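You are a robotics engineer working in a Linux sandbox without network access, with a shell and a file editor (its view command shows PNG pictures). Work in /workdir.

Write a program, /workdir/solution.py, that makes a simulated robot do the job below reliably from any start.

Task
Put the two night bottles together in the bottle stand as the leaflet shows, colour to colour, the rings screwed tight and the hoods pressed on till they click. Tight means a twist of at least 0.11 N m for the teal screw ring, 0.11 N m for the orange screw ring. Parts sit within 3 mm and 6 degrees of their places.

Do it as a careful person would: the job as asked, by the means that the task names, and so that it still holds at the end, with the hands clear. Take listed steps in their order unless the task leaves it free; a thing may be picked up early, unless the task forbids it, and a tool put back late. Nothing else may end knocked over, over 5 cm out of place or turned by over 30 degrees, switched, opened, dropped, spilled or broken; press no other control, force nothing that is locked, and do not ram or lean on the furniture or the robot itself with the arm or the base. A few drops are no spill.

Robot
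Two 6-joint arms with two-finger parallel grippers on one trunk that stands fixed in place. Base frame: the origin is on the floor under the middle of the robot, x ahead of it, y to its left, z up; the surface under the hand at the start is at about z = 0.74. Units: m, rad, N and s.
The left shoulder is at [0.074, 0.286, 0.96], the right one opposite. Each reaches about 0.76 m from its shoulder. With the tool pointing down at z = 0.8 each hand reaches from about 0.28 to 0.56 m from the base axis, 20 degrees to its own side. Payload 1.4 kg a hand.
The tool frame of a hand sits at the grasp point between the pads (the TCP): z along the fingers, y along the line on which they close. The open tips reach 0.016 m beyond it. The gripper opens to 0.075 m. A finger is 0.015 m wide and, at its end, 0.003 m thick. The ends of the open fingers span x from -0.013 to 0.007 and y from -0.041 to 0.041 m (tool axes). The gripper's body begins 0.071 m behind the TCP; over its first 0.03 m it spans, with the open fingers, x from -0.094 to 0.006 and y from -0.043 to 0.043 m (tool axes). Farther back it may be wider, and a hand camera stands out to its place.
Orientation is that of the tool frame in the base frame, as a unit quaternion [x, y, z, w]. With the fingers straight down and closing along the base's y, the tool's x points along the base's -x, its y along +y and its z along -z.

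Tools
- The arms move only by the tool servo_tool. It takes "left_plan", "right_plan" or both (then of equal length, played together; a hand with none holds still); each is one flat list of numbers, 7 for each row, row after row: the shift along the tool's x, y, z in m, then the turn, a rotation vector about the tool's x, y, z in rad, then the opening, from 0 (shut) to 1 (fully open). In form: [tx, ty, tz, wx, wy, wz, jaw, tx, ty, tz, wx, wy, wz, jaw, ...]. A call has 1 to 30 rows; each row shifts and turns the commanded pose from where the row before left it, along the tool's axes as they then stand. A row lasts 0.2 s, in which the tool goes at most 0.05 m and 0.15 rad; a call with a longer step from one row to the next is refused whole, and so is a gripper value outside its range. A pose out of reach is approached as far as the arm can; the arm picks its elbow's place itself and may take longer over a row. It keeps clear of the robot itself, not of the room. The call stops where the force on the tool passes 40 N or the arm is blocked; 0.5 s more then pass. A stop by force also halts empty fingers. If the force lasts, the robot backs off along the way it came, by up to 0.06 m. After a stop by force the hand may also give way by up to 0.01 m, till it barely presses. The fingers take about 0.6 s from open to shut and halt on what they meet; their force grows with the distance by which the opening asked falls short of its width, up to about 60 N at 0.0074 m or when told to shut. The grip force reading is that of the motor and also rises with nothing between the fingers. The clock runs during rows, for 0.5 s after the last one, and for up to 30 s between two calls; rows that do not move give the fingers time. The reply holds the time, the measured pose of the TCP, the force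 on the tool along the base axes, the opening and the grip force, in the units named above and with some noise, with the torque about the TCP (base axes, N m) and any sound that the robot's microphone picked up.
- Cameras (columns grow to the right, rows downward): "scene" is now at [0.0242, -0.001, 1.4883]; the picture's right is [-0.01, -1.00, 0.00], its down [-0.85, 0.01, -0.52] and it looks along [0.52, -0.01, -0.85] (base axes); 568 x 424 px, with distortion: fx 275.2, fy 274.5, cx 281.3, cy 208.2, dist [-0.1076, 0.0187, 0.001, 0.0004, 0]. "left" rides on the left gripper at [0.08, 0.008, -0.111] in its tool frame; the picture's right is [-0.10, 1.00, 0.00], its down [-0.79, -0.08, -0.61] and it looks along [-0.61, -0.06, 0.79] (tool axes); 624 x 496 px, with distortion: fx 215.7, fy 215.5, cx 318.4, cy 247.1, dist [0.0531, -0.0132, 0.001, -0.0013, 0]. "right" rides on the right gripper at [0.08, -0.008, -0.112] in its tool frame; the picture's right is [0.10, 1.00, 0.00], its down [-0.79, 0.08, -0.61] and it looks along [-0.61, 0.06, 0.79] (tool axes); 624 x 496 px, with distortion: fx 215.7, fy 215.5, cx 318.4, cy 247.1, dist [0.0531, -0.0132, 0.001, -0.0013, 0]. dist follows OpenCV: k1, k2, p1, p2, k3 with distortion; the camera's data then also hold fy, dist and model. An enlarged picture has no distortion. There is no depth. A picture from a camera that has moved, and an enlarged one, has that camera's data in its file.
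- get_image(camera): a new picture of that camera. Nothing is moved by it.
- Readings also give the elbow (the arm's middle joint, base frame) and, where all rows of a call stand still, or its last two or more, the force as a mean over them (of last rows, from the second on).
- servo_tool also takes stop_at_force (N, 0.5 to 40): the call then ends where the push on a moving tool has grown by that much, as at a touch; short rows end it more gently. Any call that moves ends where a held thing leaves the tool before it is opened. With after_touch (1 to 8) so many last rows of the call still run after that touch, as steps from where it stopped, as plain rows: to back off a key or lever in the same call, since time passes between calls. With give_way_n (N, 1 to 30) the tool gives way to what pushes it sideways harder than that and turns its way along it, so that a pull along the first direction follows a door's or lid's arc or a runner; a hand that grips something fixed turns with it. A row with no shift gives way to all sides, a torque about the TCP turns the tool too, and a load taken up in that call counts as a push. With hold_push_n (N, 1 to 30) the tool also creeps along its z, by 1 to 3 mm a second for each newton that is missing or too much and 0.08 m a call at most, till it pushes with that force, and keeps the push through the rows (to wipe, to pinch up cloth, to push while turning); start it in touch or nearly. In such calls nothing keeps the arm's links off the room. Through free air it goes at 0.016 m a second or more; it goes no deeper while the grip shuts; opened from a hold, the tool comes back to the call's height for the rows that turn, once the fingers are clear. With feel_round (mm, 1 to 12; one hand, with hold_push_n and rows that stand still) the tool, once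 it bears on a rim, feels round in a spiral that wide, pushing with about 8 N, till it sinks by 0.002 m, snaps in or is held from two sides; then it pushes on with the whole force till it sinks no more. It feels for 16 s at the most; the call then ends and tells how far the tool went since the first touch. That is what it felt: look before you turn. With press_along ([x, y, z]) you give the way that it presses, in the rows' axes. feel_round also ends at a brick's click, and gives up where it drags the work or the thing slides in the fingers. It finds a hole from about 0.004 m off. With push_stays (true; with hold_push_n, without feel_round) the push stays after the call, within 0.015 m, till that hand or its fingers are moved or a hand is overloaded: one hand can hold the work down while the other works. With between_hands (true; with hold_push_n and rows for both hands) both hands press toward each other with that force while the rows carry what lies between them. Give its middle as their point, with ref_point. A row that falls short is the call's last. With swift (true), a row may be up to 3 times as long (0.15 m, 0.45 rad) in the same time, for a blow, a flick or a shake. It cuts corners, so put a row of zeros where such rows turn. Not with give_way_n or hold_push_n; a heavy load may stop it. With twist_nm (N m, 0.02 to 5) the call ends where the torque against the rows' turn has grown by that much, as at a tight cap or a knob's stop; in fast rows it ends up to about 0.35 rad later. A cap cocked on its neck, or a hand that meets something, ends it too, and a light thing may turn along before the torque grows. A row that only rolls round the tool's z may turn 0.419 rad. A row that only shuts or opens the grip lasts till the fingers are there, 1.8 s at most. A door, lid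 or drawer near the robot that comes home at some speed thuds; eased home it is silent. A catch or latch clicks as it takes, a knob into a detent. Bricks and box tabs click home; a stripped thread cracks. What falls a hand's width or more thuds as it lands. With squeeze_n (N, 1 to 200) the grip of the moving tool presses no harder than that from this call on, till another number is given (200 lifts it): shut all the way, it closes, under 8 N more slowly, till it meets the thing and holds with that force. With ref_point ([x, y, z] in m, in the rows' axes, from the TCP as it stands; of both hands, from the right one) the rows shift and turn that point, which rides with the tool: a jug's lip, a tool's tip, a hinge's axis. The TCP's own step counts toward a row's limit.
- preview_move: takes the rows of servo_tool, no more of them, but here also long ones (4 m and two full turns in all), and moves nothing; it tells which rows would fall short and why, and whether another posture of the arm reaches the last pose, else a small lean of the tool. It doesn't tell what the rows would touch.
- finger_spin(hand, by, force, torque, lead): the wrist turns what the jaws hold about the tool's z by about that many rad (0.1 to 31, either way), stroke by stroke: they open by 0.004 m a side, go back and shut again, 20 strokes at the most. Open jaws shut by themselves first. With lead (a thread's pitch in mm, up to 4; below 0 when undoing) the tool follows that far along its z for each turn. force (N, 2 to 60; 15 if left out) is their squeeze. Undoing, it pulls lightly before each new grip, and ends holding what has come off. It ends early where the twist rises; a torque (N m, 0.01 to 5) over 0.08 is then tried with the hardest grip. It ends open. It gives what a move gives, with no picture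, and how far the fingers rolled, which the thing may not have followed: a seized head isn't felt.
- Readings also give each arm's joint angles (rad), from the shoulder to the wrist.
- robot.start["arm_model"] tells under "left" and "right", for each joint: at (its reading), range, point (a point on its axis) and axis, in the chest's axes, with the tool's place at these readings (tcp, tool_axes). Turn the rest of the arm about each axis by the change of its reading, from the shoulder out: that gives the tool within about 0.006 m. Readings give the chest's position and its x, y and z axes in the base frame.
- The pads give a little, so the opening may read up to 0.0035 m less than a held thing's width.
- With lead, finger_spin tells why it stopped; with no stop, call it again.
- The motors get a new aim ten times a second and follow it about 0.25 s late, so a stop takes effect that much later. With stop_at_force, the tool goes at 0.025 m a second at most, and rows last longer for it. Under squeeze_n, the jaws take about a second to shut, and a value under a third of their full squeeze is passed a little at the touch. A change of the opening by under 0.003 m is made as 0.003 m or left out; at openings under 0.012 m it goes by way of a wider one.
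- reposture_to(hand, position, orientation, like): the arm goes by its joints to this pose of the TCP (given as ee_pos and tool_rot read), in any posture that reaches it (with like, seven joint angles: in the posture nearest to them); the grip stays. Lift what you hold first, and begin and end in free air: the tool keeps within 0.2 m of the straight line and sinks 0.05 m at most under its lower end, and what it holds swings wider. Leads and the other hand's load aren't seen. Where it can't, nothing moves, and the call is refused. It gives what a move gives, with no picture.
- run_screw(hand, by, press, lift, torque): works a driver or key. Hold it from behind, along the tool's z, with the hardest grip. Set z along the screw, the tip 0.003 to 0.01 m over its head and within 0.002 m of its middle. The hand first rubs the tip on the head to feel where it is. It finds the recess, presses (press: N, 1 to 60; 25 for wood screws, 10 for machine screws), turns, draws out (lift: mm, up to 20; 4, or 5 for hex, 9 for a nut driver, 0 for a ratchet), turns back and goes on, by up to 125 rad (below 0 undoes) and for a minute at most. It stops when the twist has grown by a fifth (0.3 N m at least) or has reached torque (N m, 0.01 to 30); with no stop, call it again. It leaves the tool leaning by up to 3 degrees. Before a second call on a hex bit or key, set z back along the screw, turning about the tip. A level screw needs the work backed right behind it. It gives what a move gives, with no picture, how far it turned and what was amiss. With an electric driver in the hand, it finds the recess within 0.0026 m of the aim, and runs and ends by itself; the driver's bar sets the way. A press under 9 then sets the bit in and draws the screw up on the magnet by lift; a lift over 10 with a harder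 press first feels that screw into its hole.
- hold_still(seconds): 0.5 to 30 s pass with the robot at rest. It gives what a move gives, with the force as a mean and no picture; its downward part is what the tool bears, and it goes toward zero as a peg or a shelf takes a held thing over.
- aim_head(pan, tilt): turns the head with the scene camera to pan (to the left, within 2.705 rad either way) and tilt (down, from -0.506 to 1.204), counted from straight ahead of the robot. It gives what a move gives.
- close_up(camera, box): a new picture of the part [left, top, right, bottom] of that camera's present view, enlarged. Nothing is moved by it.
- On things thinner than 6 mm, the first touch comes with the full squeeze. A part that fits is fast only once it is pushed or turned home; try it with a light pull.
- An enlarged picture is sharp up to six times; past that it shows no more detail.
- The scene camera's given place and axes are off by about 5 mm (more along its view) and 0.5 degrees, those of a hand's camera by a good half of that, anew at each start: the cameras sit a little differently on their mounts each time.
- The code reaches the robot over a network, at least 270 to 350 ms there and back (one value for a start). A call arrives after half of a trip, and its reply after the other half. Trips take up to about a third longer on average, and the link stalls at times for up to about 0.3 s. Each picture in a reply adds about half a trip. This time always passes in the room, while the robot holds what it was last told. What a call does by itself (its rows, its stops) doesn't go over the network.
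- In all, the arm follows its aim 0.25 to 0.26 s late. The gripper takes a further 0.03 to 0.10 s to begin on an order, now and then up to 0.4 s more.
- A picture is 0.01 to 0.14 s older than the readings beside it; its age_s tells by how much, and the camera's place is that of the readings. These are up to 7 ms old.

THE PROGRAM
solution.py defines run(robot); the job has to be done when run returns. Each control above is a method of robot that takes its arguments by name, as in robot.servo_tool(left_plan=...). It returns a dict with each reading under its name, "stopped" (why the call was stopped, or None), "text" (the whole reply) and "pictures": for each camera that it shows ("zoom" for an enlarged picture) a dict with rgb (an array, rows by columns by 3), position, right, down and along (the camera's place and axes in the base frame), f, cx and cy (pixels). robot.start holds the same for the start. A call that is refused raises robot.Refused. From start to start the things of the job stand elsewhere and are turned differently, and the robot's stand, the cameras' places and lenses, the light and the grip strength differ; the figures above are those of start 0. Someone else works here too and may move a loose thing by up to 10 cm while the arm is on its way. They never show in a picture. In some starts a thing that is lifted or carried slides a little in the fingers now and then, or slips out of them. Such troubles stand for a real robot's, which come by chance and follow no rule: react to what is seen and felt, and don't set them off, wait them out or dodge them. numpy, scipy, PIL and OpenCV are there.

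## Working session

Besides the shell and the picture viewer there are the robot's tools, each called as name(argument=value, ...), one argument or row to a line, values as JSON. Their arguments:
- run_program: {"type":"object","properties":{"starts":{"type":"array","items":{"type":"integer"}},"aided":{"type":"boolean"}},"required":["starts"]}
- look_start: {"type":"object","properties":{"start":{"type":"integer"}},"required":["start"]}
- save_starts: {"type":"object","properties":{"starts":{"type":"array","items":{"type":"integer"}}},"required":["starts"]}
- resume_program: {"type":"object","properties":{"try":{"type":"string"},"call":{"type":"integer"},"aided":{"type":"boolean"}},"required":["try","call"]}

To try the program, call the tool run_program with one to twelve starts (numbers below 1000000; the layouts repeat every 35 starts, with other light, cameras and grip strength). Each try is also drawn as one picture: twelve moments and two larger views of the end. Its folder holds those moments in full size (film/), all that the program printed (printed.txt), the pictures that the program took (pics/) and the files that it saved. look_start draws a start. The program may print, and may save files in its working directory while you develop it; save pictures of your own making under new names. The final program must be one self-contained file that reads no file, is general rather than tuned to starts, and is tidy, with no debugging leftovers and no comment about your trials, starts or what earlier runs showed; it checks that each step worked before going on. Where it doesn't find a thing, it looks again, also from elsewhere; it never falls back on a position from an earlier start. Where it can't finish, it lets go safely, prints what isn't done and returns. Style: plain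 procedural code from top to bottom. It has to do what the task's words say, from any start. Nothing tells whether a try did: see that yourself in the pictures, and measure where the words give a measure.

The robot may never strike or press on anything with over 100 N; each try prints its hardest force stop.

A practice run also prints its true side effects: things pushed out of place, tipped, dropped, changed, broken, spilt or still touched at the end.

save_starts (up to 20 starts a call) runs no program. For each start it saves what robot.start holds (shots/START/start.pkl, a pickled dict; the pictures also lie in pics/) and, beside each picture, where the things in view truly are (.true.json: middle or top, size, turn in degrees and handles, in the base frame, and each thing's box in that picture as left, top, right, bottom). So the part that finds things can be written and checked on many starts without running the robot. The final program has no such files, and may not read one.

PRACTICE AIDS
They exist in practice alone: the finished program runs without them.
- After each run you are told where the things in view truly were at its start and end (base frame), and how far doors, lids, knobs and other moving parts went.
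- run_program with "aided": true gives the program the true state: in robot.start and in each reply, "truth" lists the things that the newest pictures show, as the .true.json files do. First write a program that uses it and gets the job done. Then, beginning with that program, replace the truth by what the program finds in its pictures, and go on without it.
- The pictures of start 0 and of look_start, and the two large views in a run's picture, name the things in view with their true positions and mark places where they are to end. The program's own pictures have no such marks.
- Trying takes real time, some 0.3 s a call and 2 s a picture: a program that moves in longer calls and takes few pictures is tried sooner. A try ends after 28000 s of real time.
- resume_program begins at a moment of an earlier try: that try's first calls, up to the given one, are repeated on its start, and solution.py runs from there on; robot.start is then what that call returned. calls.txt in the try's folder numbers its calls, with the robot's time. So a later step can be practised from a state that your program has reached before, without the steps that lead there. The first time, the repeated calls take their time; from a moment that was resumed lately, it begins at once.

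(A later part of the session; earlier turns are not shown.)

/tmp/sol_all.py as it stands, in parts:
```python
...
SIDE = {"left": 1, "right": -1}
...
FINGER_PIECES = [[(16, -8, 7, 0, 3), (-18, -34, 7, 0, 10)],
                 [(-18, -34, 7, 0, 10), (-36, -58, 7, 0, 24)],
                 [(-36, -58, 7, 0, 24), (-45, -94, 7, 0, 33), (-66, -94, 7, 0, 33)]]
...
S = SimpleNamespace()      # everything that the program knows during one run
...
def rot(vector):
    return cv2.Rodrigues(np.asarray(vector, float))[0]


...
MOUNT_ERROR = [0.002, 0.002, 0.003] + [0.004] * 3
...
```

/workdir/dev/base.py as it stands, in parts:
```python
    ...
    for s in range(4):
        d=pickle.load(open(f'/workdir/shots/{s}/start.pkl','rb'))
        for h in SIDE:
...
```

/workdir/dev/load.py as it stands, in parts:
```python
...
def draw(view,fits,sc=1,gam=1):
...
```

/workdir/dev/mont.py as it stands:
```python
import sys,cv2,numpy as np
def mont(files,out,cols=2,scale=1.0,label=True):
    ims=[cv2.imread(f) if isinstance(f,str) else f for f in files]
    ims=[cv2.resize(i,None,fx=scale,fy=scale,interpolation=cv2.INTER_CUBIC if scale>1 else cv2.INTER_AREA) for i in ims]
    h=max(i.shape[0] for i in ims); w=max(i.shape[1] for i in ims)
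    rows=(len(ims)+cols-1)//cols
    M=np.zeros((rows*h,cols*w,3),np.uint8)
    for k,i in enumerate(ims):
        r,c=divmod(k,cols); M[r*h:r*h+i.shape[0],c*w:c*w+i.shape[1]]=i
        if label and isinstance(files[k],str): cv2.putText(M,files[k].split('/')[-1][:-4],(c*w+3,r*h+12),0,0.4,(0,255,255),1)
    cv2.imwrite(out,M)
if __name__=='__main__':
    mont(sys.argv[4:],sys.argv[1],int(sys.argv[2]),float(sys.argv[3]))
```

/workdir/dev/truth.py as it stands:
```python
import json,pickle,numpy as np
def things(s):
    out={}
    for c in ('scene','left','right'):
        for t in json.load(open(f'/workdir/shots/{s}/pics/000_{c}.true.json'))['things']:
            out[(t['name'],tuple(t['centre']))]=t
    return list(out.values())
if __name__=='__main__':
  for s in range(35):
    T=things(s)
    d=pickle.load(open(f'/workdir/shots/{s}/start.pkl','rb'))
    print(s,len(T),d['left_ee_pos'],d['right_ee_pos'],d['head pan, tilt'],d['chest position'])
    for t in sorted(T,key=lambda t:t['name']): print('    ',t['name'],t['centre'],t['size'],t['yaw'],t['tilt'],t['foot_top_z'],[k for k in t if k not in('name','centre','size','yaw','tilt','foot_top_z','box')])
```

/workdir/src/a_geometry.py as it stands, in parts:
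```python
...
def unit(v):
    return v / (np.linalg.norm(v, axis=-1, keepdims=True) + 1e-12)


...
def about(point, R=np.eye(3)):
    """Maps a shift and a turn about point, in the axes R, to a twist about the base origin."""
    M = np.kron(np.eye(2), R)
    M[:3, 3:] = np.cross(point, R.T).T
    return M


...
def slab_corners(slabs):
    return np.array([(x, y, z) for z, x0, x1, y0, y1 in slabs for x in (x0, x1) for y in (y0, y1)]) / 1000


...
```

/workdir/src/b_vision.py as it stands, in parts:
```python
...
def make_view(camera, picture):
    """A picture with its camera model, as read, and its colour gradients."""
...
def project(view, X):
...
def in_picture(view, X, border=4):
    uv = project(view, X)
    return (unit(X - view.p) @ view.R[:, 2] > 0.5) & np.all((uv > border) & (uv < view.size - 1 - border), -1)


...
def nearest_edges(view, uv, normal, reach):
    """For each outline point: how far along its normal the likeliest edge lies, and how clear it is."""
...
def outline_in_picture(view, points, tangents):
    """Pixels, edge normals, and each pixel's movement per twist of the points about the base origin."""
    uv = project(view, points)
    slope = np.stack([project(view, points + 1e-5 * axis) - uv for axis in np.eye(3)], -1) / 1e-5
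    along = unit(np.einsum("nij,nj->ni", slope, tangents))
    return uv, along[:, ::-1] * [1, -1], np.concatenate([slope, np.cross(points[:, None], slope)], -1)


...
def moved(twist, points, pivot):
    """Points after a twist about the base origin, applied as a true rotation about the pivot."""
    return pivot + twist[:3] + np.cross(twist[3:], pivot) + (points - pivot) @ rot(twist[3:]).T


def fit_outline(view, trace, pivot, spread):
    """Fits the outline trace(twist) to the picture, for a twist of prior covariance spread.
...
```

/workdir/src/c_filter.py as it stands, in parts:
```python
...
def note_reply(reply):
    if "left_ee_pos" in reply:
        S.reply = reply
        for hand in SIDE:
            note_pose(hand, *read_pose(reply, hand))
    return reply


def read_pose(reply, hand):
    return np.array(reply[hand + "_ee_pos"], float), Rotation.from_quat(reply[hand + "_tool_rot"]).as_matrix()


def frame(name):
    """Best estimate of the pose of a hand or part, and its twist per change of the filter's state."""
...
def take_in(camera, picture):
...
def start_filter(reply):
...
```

View /workdir/start0/pics/000_scene.png

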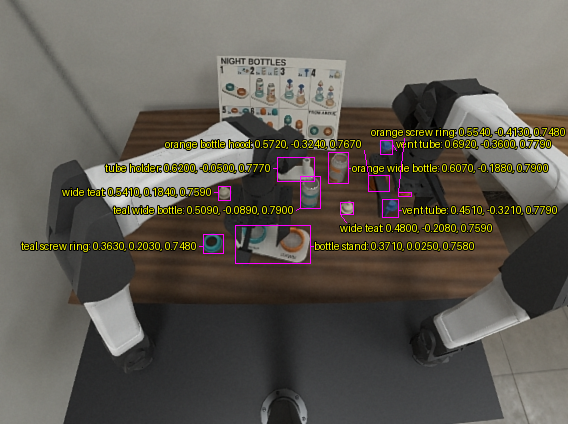

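View /workdir/v/a.png

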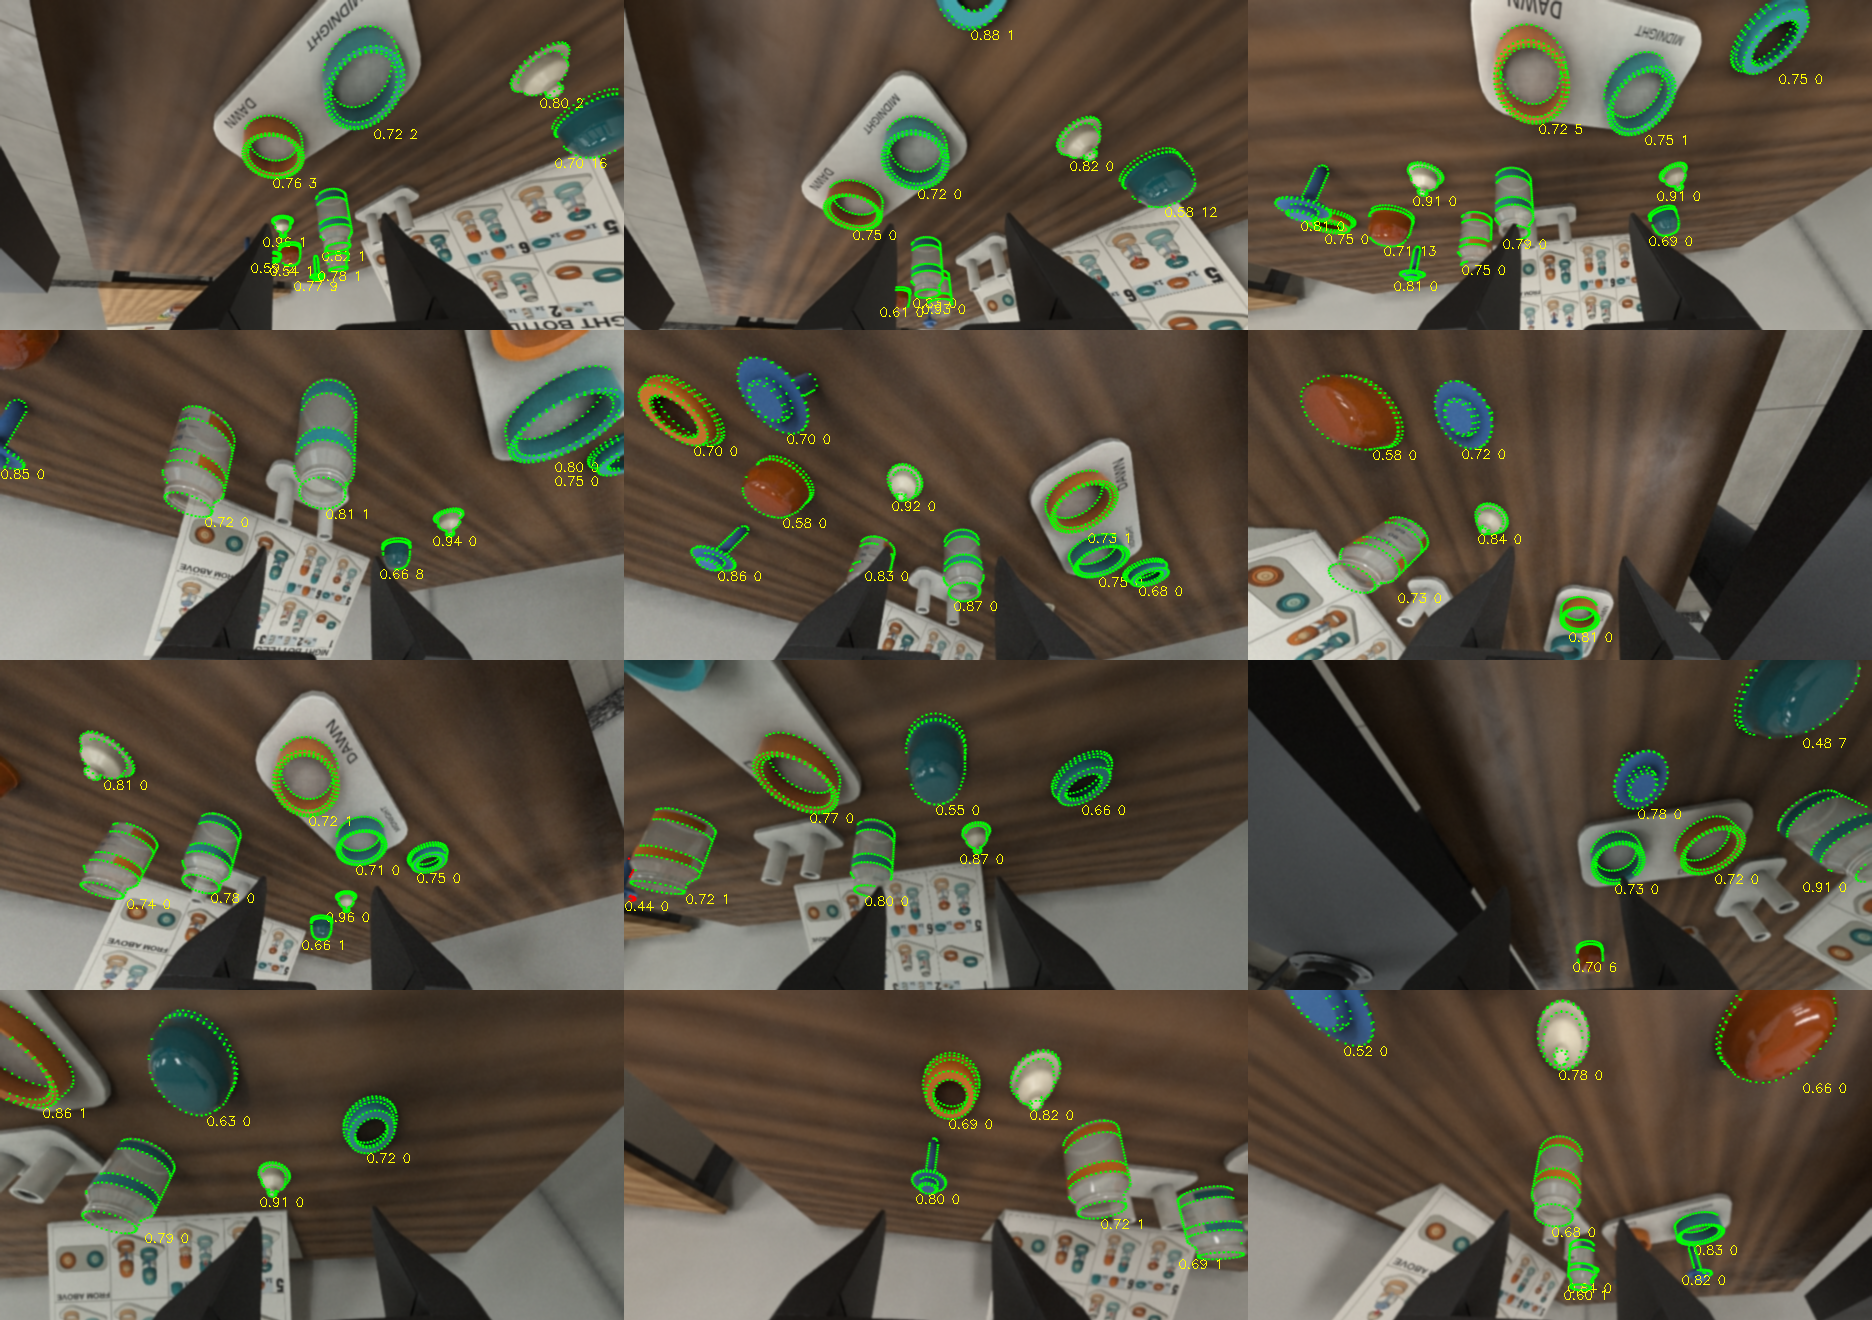

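```bash
cd /workdir; ls v runs; python3 - <<'E'
import sys;sys.path.insert(0,'dev')
from truth import *
for s in (0,33):
    for t in sorted(things(s),key=lambda t:t['name']): print(s,t['name'],t['centre'],t['size'],t['yaw'],t['tilt'])
E
```

```text
runs:
002_start1
004_start0
005_start0
006_start0
006_start33
007_start0
007_start1
007_start2
007_start4
007_start5
007_start6

v:
a.png
b.png
lay.png
0 bottle stand [0.371, 0.025, 0.758] [0.21, 0.104, 0.036] -105.0 0
0 orange bottle hood [0.572, -0.324, 0.767] [0.058, 0.058, 0.054] 85.0 0
0 orange screw ring [0.554, -0.413, 0.748] [0.057, 0.057, 0.017] -81.0 0
0 orange wide bottle [0.607, -0.188, 0.79] [0.055, 0.055, 0.1] -50.0 0
0 teal bottle hood [0.676, 0.214, 0.767] [0.058, 0.058, 0.054] 79.0 0
0 teal screw ring [0.363, 0.203, 0.748] [0.057, 0.057, 0.017] 88.0 0
0 teal wide bottle [0.509, -0.089, 0.79] [0.055, 0.055, 0.1] 102.0 0
0 tube holder [0.62, -0.05, 0.777] [0.124, 0.06, 0.074] -90.0 0
0 vent tube [0.451, -0.321, 0.779] [0.042, 0.042, 0.079] 59.0 0
0 vent tube [0.692, -0.36, 0.779] [0.042, 0.042, 0.079] -168.0 0
0 wide teat [0.541, 0.184, 0.759] [0.042, 0.042, 0.038] -144.0 0
0 wide teat [0.48, -0.208, 0.759] [0.042, 0.042, 0.038] -129.0 0
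33 bottle stand [0.419, 0.052, 0.758] [0.21, 0.104, 0.036] 0.0 0
33 orange bottle hood [0.307, -0.204, 0.767] [0.058, 0.058, 0.054] 37.0 0
33 orange screw ring [0.463, -0.345, 0.748] [0.057, 0.057, 0.017] 158.0 0
33 orange wide bottle [0.505, -0.17, 0.79] [0.055, 0.055, 0.1] 124.0 0
33 teal bottle hood [0.5, 0.192, 0.767] [0.058, 0.058, 0.054] -102.0 0
33 teal screw ring [0.576, 0.342, 0.748] [0.057, 0.057, 0.017] 172.0 0
33 teal wide bottle [0.59, 0.068, 0.79] [0.055, 0.055, 0.1] 18.0 0
33 vent tube [0.375, 0.164, 0.779] [0.042, 0.042, 0.079] 128.0 0
33 vent tube [0.538, -0.36, 0.779] [0.042, 0.042, 0.079] 94.0 0
33 wide teat [0.634, 0.216, 0.759] [0.042, 0.042, 0.038] 82.0 0
33 wide teat [0.445, -0.267, 0.759] [0.042, 0.042, 0.038] 106.0 0
```

```bash
cd /workdir; ls runs/002_start1/pics runs/004_start0/pics runs/005_start0/pics | head -80; cat runs/005_start0/calls.txt | head -30
```

```text
runs/002_start1/pics:
000_left.json
000_left.png
000_right.json
000_right.png
000_scene.json
000_scene.png

runs/004_start0/pics:
000_left.json
000_left.png
000_right.json
000_right.png
000_scene.json
000_scene.png
003_scene.json
003_scene.png
004_zoom.json
004_zoom.png
005_zoom.json
005_zoom.png
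006_zoom.json
006_zoom.png
007_zoom.json
007_zoom.png
008_zoom.json
008_zoom.png
009_zoom.json
009_zoom.png
010_zoom.json
010_zoom.png
011_zoom.json
011_zoom.png
012_zoom.json
012_zoom.png

runs/005_start0/pics:
000_left.json
000_left.png
000_right.json
000_right.png
000_scene.json
000_scene.png
044_zoom.json
044_zoom.png
1 1.5 s reposture_to
2 2.9 s reposture_to
3 3.9 s servo_tool
4 5.0 s servo_tool
5 6.0 s servo_tool
6 7.1 s servo_tool
7 8.1 s servo_tool
8 9.1 s servo_tool
9 10.1 s servo_tool
10 11.2 s servo_tool
11 12.2 s servo_tool
12 13.2 s servo_tool
13 14.3 s servo_tool
14 15.3 s servo_tool
15 16.3 s servo_tool
16 17.4 s servo_tool
17 18.5 s servo_tool
18 19.5 s servo_tool
19 20.6 s servo_tool
20 21.6 s servo_tool
21 22.7 s servo_tool
22 23.7 s servo_tool
23 24.7 s servo_tool
24 25.8 s servo_tool
25 26.9 s servo_tool
26 27.9 s servo_tool
27 28.9 s servo_tool
28 30.0 s servo_tool
29 31.1 s servo_tool
30 32.5 s servo_tool
```

```bash
cd /workdir; python3 dev/mont.py v/b.png 3 1 runs/004_start0/pics/00[4-9]_zoom.png runs/004_start0/pics/01[0-2]_zoom.png
```

```text
(no output)
```

View /workdir/v/b.png

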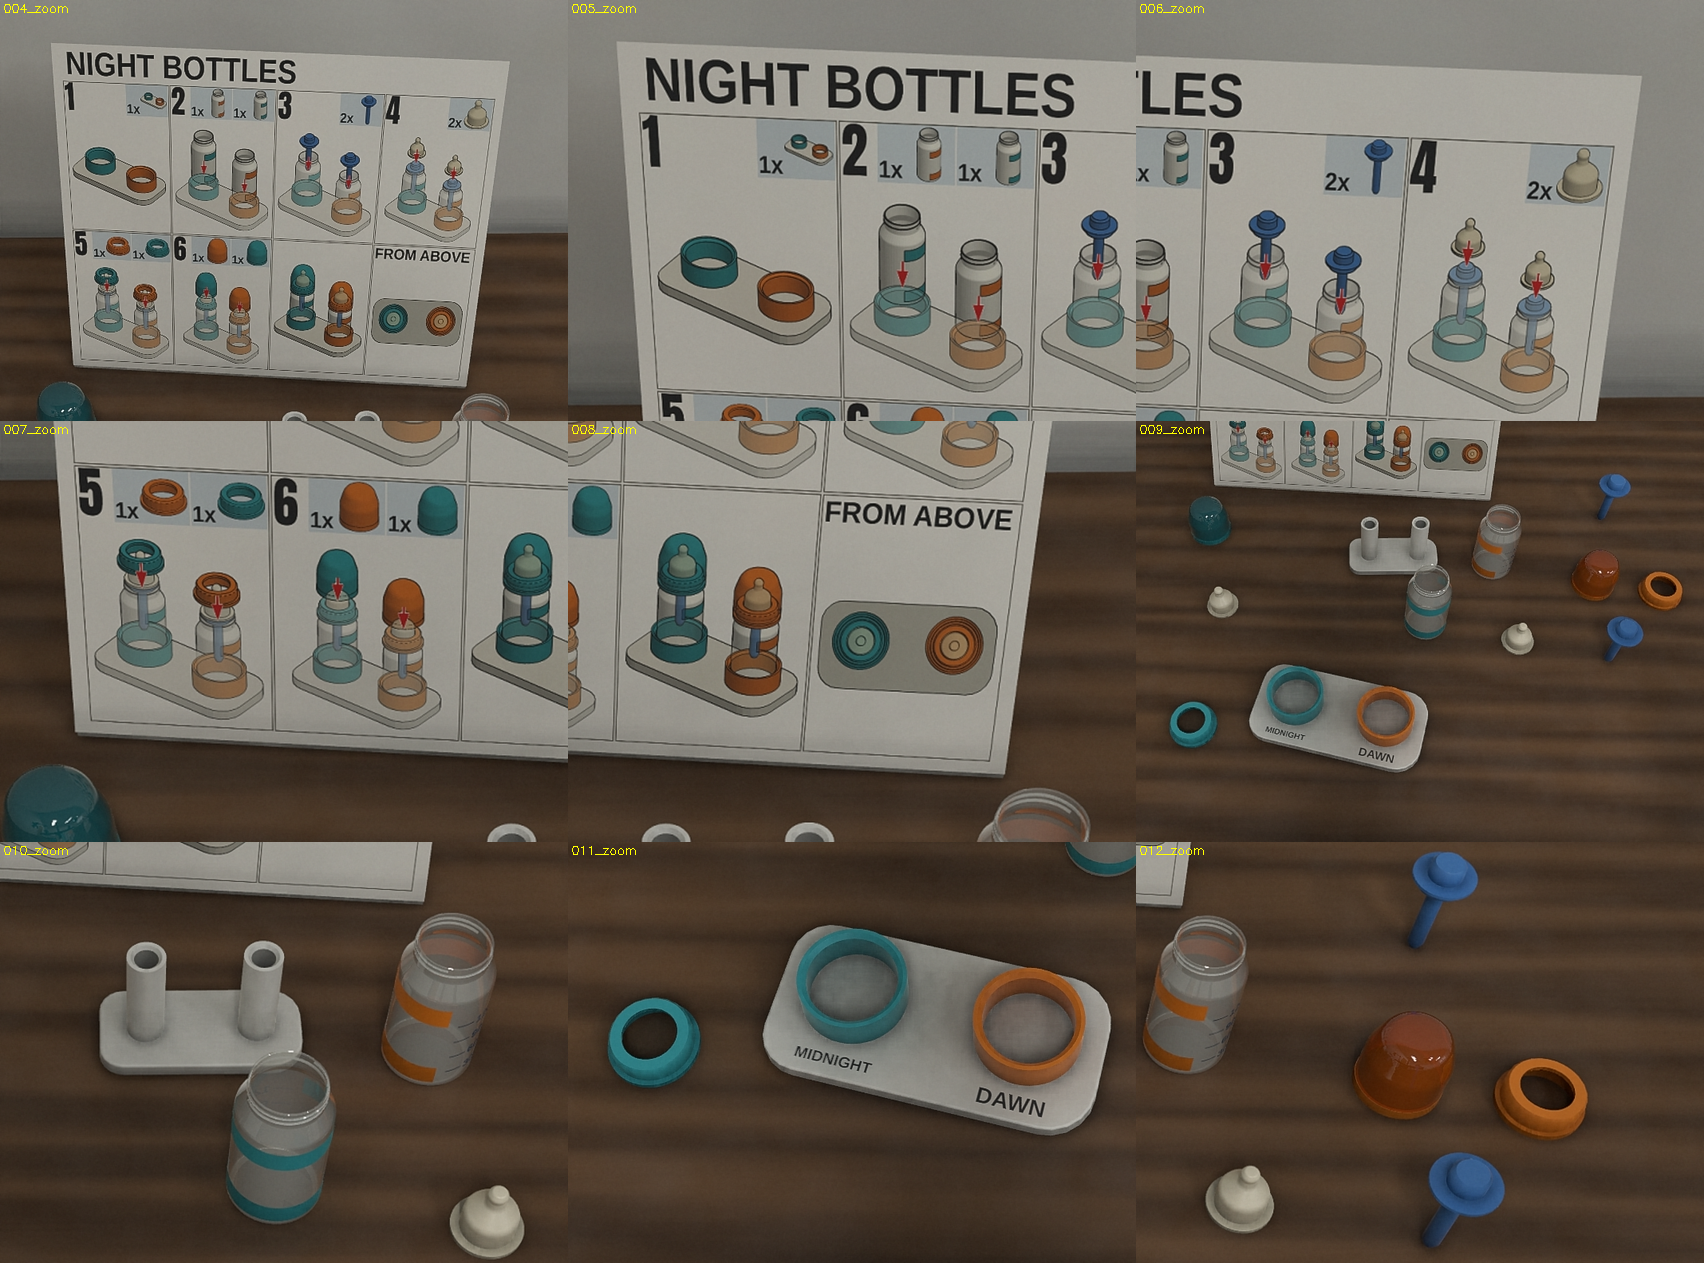

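```bash
cd /workdir; cat dev/exp3.py; cat > dev/fing0.py <<'E'
import sys;sys.path.insert(0,'/workdir/dev')
from load import *
from mont import mont
L=pickle.load(open('/workdir/runs/007_start1/log.pkl','rb'));start_filter(L[0][2])
ims=[]
for n,k,r in L:
    note_reply(r)
    if n=='close_up' and k['camera'] in SIDE:
        v=take_in(k['camera'],r['pictures']['zoom']);h=k['camera'];p,R,_=frame(h);o=S.reply[h+'_opening']
        im=(255*(r['pictures']['zoom']['rgb'][...,::-1]/255)**.5).astype(np.uint8).copy()
        for sd in (1,-1):
            C=(slab_corners(FINGER_PIECES[0])+[0,o/2,0])*[1,sd,1]
            uv=project(v,p+C@R.T)
            for a,b in [(0,1),(2,3),(0,2),(1,3),(0,4),(1,5),(2,6),(3,7)]: cv2.line(im,tuple(uv[a].astype(int)),tuple(uv[b].astype(int)),(0,255,0),1)
        ims.append(im);print(h,o,k['box'])
mont([ims[i] for i in (0,1,2,3,8,9)],'v/a.png',3)
E
python3 dev/fing0.py
```

```text
from exp2 import *
def run(robot0):
    robot=Rec(robot0)
    A={h:Arm(robot,h) for h in SIDE}
    park=lambda h:A[h].repost([.25,.5*SIDE[h],1.],tool_R(0,0))
    for h in SIDE: park(h)
    for h in SIDE:
        A[h].go([.35,.4*SIDE[h],.9],tool_R(0,0))
        for j in (1,.75,.5,.25,0):
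            A[h].go(A[h].p,jaw=j,still=5)
            robot.close_up(camera=h,box=[230,170,430,330])
            if j in (1,.5,0): robot.get_image(camera=h)
        A[h].go(A[h].p,jaw=1,still=4);park(h)
    if robot.start['head pan, tilt'][0]<0:
        robot.aim_head(pan=0,tilt=.5)
        sc=cam_of(robot.get_image(camera='scene')['pictures']['scene'])
        p=np.array([.42,-.02,1.27]);v=p+[0,.07,0]-sc['p'];v/=np.linalg.norm(v)
        z=np.array([.3,-1,0.]);z-=v*(z@v);z/=np.linalg.norm(z)
        for x in (v,-v,np.cross(z,v),-np.cross(z,v)):
            R=np.stack([x,np.cross(z,x),z],-1)
            print(ik('left',p,R))
            try: A['left'].repost(p,R)
            except robot.Refused as e: print(e);continue
            for j in (1,.3):
                A['left'].go(p,jaw=j,still=4)
                zoom(robot,'scene',sc,p-z*.08,120)
    robot.save()
left 0.075 [230, 170, 430, 330]
left 0.056 [230, 170, 430, 330]
left 0.0379 [230, 170, 430, 330]
left 0.019 [230, 170, 430, 330]
left 0.0 [230, 170, 430, 330]
right 0.075 [230, 170, 430, 330]
right 0.056 [230, 170, 430, 330]
right 0.0379 [230, 170, 430, 330]
right 0.019 [230, 170, 430, 330]
right 0.0 [230, 170, 430, 330]
```

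View /workdir/v/a.png

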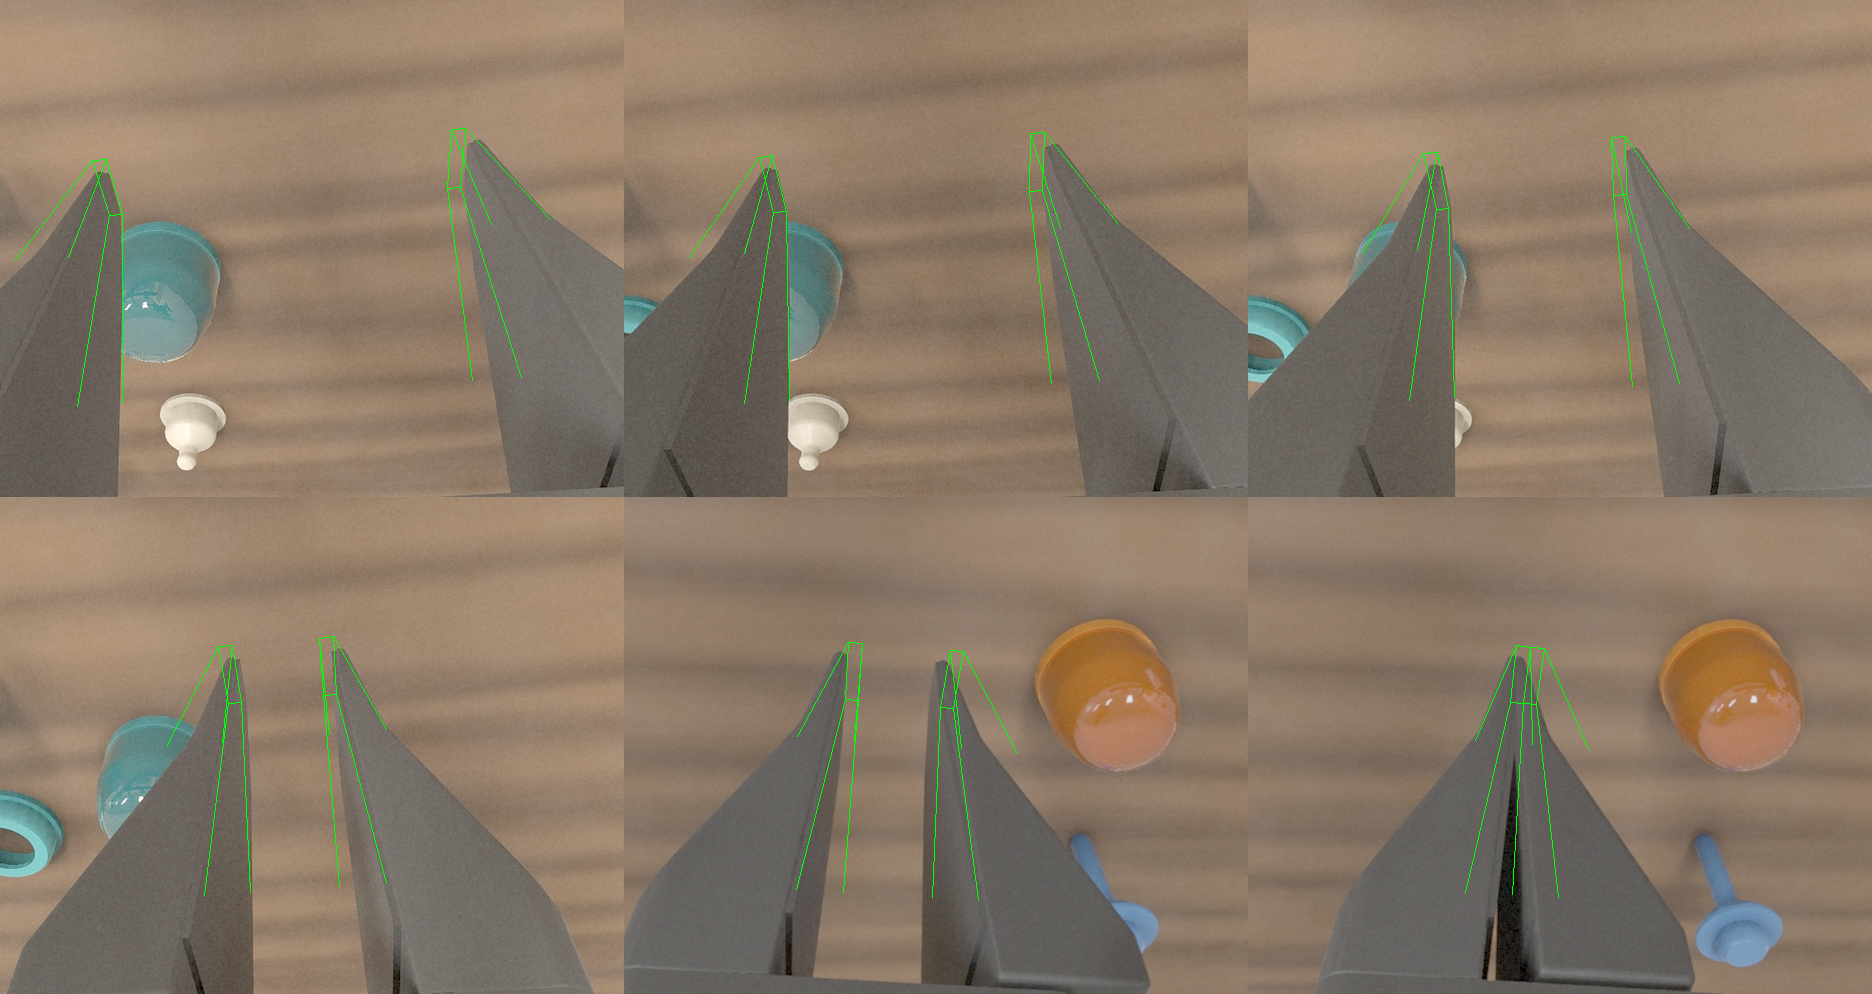

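```bash
cd /workdir; cat > dev/fing1.py <<'E'
import sys;sys.path.insert(0,'/workdir/dev')
from load import *
from mont import mont
from scipy.optimize import least_squares
from scipy.sparse import lil_matrix
V=np.array([(-30,0,-12),(-10,0,12),(-5,0,16),(6,0.3,16),(6.5,2.3,15.5),(7,7.5,-5),(7,22,-30)],float)
views=[]
def add(key,h,pic,o,r):
    v=make_view(h,pic);p,R=read_pose(r,h)
    v.m=S.arms[h].mount;v.o=o;v.key=key;v.rgb=v.rgb.astype(np.uint8);v.gx=v.gx[:340 if 'dist' in pic else 500];v.gy=v.gy[:340 if 'dist' in pic else 500];views.append(v)
for s in (0,1,2,4,5,6):
    L=pickle.load(open(f'/workdir/runs/007_start{s}/log.pkl','rb'));start_filter(L[0][2])
    for n,k,r in L:
        note_reply(r)
        if n=='close_up' and k['camera'] in SIDE and S.reply[k['camera']+'_opening']>.01: add((s,k['camera']),k['camera'],r['pictures']['zoom'],S.reply[k['camera']+'_opening'],S.reply)
nz=len(views)
for s in range(35):
    d=pickle.load(open(f'/workdir/shots/{s}/start.pkl','rb'));start_filter(d)
    for h in SIDE: add((s,h),h,d['pictures'][h],d[h+'_opening'],d)
keys=sorted({v.key for v in views});X={k:np.zeros(6) for k in keys}
seg=np.concatenate([np.full(n,i) for i,n in enumerate([14,3,5,2,10,10])]);par=np.concatenate([(np.arange(n)+.5)/n for n in [14,3,5,2,10,10]])
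def pts(V,o):
    P=(V[seg]+(V[seg+1]-V[seg])*par[:,None])/1000+[0,o/2,0];T=unit(V[seg+1]-V[seg])
    return np.vstack([P,P*[1,-1,1]]),np.vstack([T,T*[1,-1,1]])
def setcam(v,x): v.p=v.m[0]+v.m[1]@x[:3];v.R=v.m[1]@rot(x[3:])
for it in range(5):
    obs=[]
    for i,v in enumerate(views):
        setcam(v,X[v.key]);P,T=pts(V,v.o)
        if it<2:
            M=about(v.p,v.R);sp=M@np.diag(np.square(MOUNT_ERROR))@M.T*(1 if it==0 else .3)
            f=fit_outline(v,lambda tw:(moved(tw,P,np.zeros(3)),T),np.zeros(3),sp)
            X[v.key]=X[v.key]-np.linalg.solve(M,f.twist);setcam(v,X[v.key])
        uv,nr,_=outline_in_picture(v,P,T);off,cl=nearest_edges(v,uv,nr,3 if i<nz and it<3 else 1.2)
        obs.append((uv+nr*off[:,None],nr,cl*in_picture(v,P)))
    def res(z):
        V_=z[:21].reshape(7,3);out=[]
        for i,v in enumerate(views):
            j=21+6*keys.index(v.key);setcam(v,z[j:j+6]/1000);e,nr,cl=obs[i]
            r=((project(v,pts(V_,v.o)[0])-e)*nr).sum(1)*cl*(1 if i<nz else .7)
            out.append(r/np.sqrt(1+abs(r)/.4))
        out.append((z[21:].reshape(-1,6)/1000/MOUNT_ERROR).ravel()*1.5);out.append((V_-V).ravel()*2)
        return np.concatenate(out)
    n=2*len(seg);sp=lil_matrix((n*len(views)+6*len(keys)+21,21+6*len(keys)));sp[:,:21]=1
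    for i,v in enumerate(views): j=21+6*keys.index(v.key);sp[i*n:i*n+n,j:j+6]=1
    for j in range(6*len(keys)): sp[n*len(views)+j,21+j]=1
    r=least_squares(res,np.r_[V.ravel(),np.concatenate([X[k] for k in keys])*1000],jac_sparsity=sp,max_nfev=12,diff_step=None,x_scale='jac')
    V=r.x[:21].reshape(7,3);X={k:r.x[21+6*j:27+6*j]/1000 for j,k in enumerate(keys)}
    A=np.array(list(X.values()))*1000;print(it,r.cost,np.round(V,1).tolist(),A.mean(0),A.std(0))
for h in SIDE: A=np.array([X[k] for k in keys if k[1]==h])*1000;print(h,A.mean(0),A.std(0))
ims=[]
for i in (0,3,4,13,22,28):
    v=views[i];setcam(v,X[v.key]);ims.append(draw(v,{0:SimpleNamespace(uv=project(v,pts(V,v.o)[0]),quality=0)},gam=.5))
mont(ims,'v/a.png',3)
E
time python3 dev/fing1.py
```

```text
0 657.1876621952066 [[-29.6, 0.7, -12.4], [-9.6, -0.1, 10.8], [-4.5, 0.1, 15.6], [5.5, 0.1, 15.6], [6.1, 2.7, 15.9], [6.0, 6.1, -3.8], [7.0, 22.1, -29.9]] [ 0.2895 -0.093   0.0555  0.0598  0.2537 -0.0612] [1.7333 1.2176 2.9064 0.7789 1.1126 1.1075]
1 540.5151392985572 [[-29.8, 0.7, -12.3], [-10.0, -0.1, 10.1], [-4.5, 0.0, 15.7], [5.4, 0.0, 15.7], [6.2, 2.6, 15.9], [5.9, 6.6, -5.3], [7.2, 22.4, -29.7]] [ 0.2914 -0.151   0.212   0.0755  0.2749 -0.0644] [1.7778 1.2649 2.967  0.7618 1.0812 1.2907]
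2 545.3998070041573 [[-29.8, 0.7, -12.2], [-10.6, -0.1, 9.5], [-4.6, 0.0, 15.8], [5.4, 0.0, 15.7], [6.2, 2.6, 15.9], [5.8, 7.0, -7.0], [7.3, 22.5, -29.6]] [ 0.2918 -0.172   0.2754  0.0857  0.2852 -0.0637] [1.7743 1.236  2.9443 0.7745 1.0815 1.2799]
3 533.2673803743802 [[-29.9, 0.7, -12.2], [-11.1, -0.1, 8.9], [-4.6, 0.1, 15.8], [5.3, 0.0, 15.8], [6.2, 2.6, 15.9], [5.8, 7.3, -8.7], [7.4, 22.6, -29.6]] [ 0.2926 -0.1738  0.2992  0.0835  0.2754 -0.0548] [1.7737 1.2154 2.9365 0.7764 1.0821 1.2689]
4 531.0951048954703 [[-29.9, 0.7, -12.2], [-11.6, -0.1, 8.4], [-4.6, 0.1, 15.8], [5.3, 0.0, 15.8], [6.2, 2.6, 16.0], [5.8, 7.6, -10.2], [7.6, 22.6, -29.5]] [ 0.2919 -0.1634  0.3035  0.0798  0.2723 -0.0676] [1.7757 1.2206 2.9402 0.783  1.0767 1.2796]
left [ 0.2983 -0.3856  0.7863  0.2066  0.2747 -0.2495] [1.897  1.1985 3.0691 0.7977 1.1269 1.2366]
right [ 0.2854  0.0588 -0.1793 -0.047   0.2698  0.1142] [1.6455 1.2019 2.721  0.7468 1.0241 1.2959]
real	0m24.619s
user	0m28.144s
sys	0m1.701s
```

View /workdir/v/a.png

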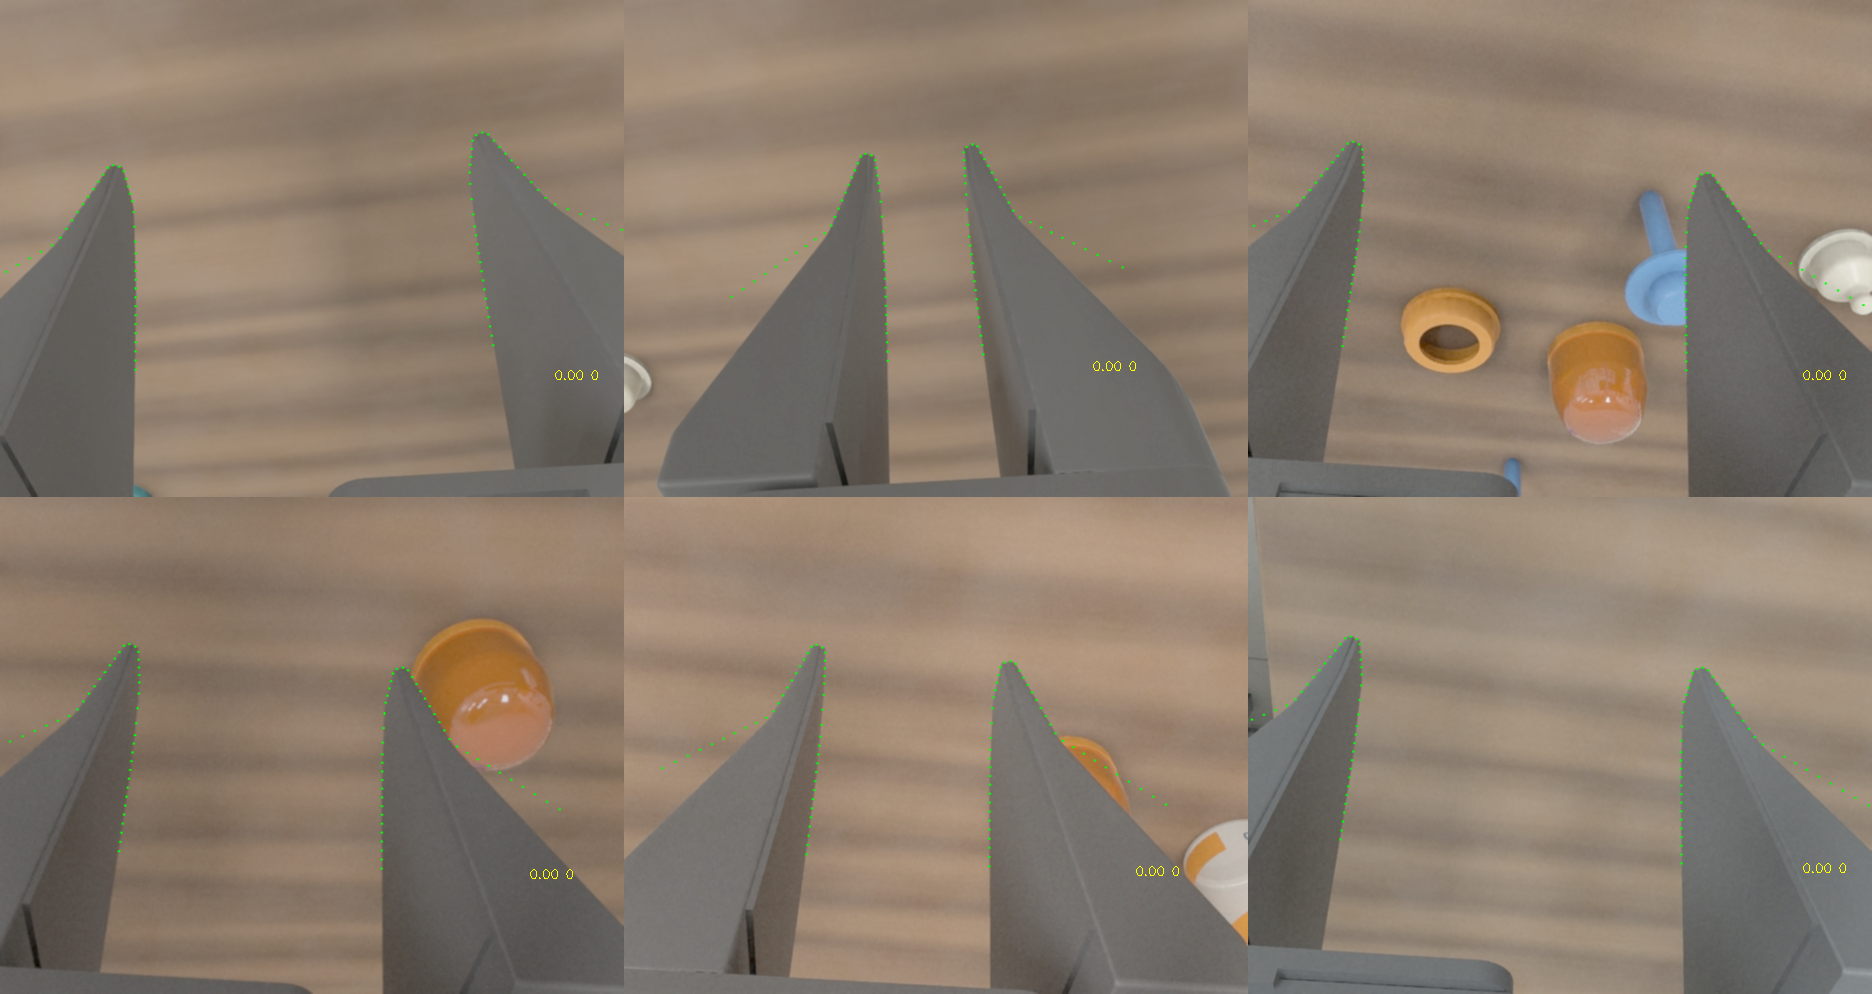

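```bash
cd /workdir; sed -i 's/^V=np.array.*/V=np.array([(-29.9,0.5,-12.2),(-11.6,0,8.4),(-4.6,0,15.8),(5.3,0,15.8),(6.2,2.6,16),(5.8,7.6,-10.5),(4,16,-31)],float)/; s/for it in range(5)/for it in range(7)/' dev/fing1.py; python3 dev/fing1.py
```

```text
0 427.12007076284124 [[-30.0, 0.7, -12.1], [-11.9, -0.1, 8.2], [-4.7, 0.0, 15.9], [5.2, 0.0, 15.7], [5.9, 2.7, 16.2], [5.9, 7.6, -11.5], [6.0, 15.8, -31.3]] [0.2758 0.0177 0.391  0.0049 0.3192 0.0314] [1.8043 1.2749 2.9757 1.035  1.1497 1.4575]
1 381.6221708614576 [[-30.0, 0.7, -12.1], [-12.3, -0.1, 7.5], [-4.7, 0.0, 15.8], [5.3, 0.0, 15.7], [6.0, 2.7, 16.2], [6.1, 7.6, -11.7], [6.4, 15.6, -31.3]] [ 0.2786 -0.0385  0.2543  0.0285  0.3167  0.0187] [1.8058 1.2881 2.9763 1.091  1.1617 1.5239]
2 374.9732601858565 [[-29.9, 0.8, -12.2], [-12.8, -0.1, 6.9], [-4.6, 0.1, 15.7], [5.4, 0.0, 15.6], [6.0, 2.7, 16.2], [6.2, 7.6, -11.8], [6.5, 15.5, -31.4]] [ 0.2767 -0.0574  0.1719  0.035   0.32    0.0178] [1.8037 1.2789 2.9624 1.0998 1.1571 1.514 ]
3 368.0709811957238 [[-29.8, 0.8, -12.2], [-13.2, -0.1, 6.3], [-4.6, 0.1, 15.7], [5.4, 0.0, 15.6], [6.1, 2.7, 16.1], [6.2, 7.6, -11.8], [6.5, 15.5, -31.4]] [ 0.276  -0.0633  0.1199  0.0369  0.321   0.0128] [1.8031 1.2783 2.9582 1.1007 1.1658 1.5068]
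4 363.85646470328356 [[-29.8, 0.8, -12.3], [-13.6, -0.1, 5.8], [-4.6, 0.1, 15.6], [5.4, 0.0, 15.5], [6.1, 2.7, 16.1], [6.2, 7.6, -11.8], [6.6, 15.5, -31.4]] [ 0.2756 -0.0644  0.0842  0.0369  0.3232  0.0168] [1.8026 1.277  2.9587 1.0974 1.1621 1.5063]
5 358.66542478216263 [[-29.8, 0.8, -12.3], [-14.0, -0.1, 5.3], [-4.6, 0.0, 15.6], [5.5, 0.0, 15.5], [6.1, 2.7, 16.1], [6.3, 7.6, -11.8], [6.6, 15.5, -31.4]] [ 0.2759 -0.0632  0.0654  0.036   0.3236  0.0156] [1.8031 1.2767 2.9535 1.094  1.1635 1.5012]
6 357.62292629711254 [[-29.8, 0.8, -12.3], [-14.4, -0.1, 4.8], [-4.6, 0.0, 15.6], [5.5, 0.0, 15.5], [6.1, 2.7, 16.1], [6.3, 7.6, -11.9], [6.6, 15.4, -31.4]] [ 0.2761 -0.0607  0.0534  0.0347  0.3297  0.0202] [1.803  1.2756 2.9569 1.098  1.1655 1.5025]
left [ 0.2636 -0.3039  0.5413  0.2059  0.3764 -0.0971] [1.9337 1.2595 3.0889 1.1024 1.093  1.4044]
right [ 0.2885  0.1826 -0.4346 -0.1366  0.2829  0.1376] [1.6619 1.2448 2.733  1.0665 1.2319 1.5858]
```

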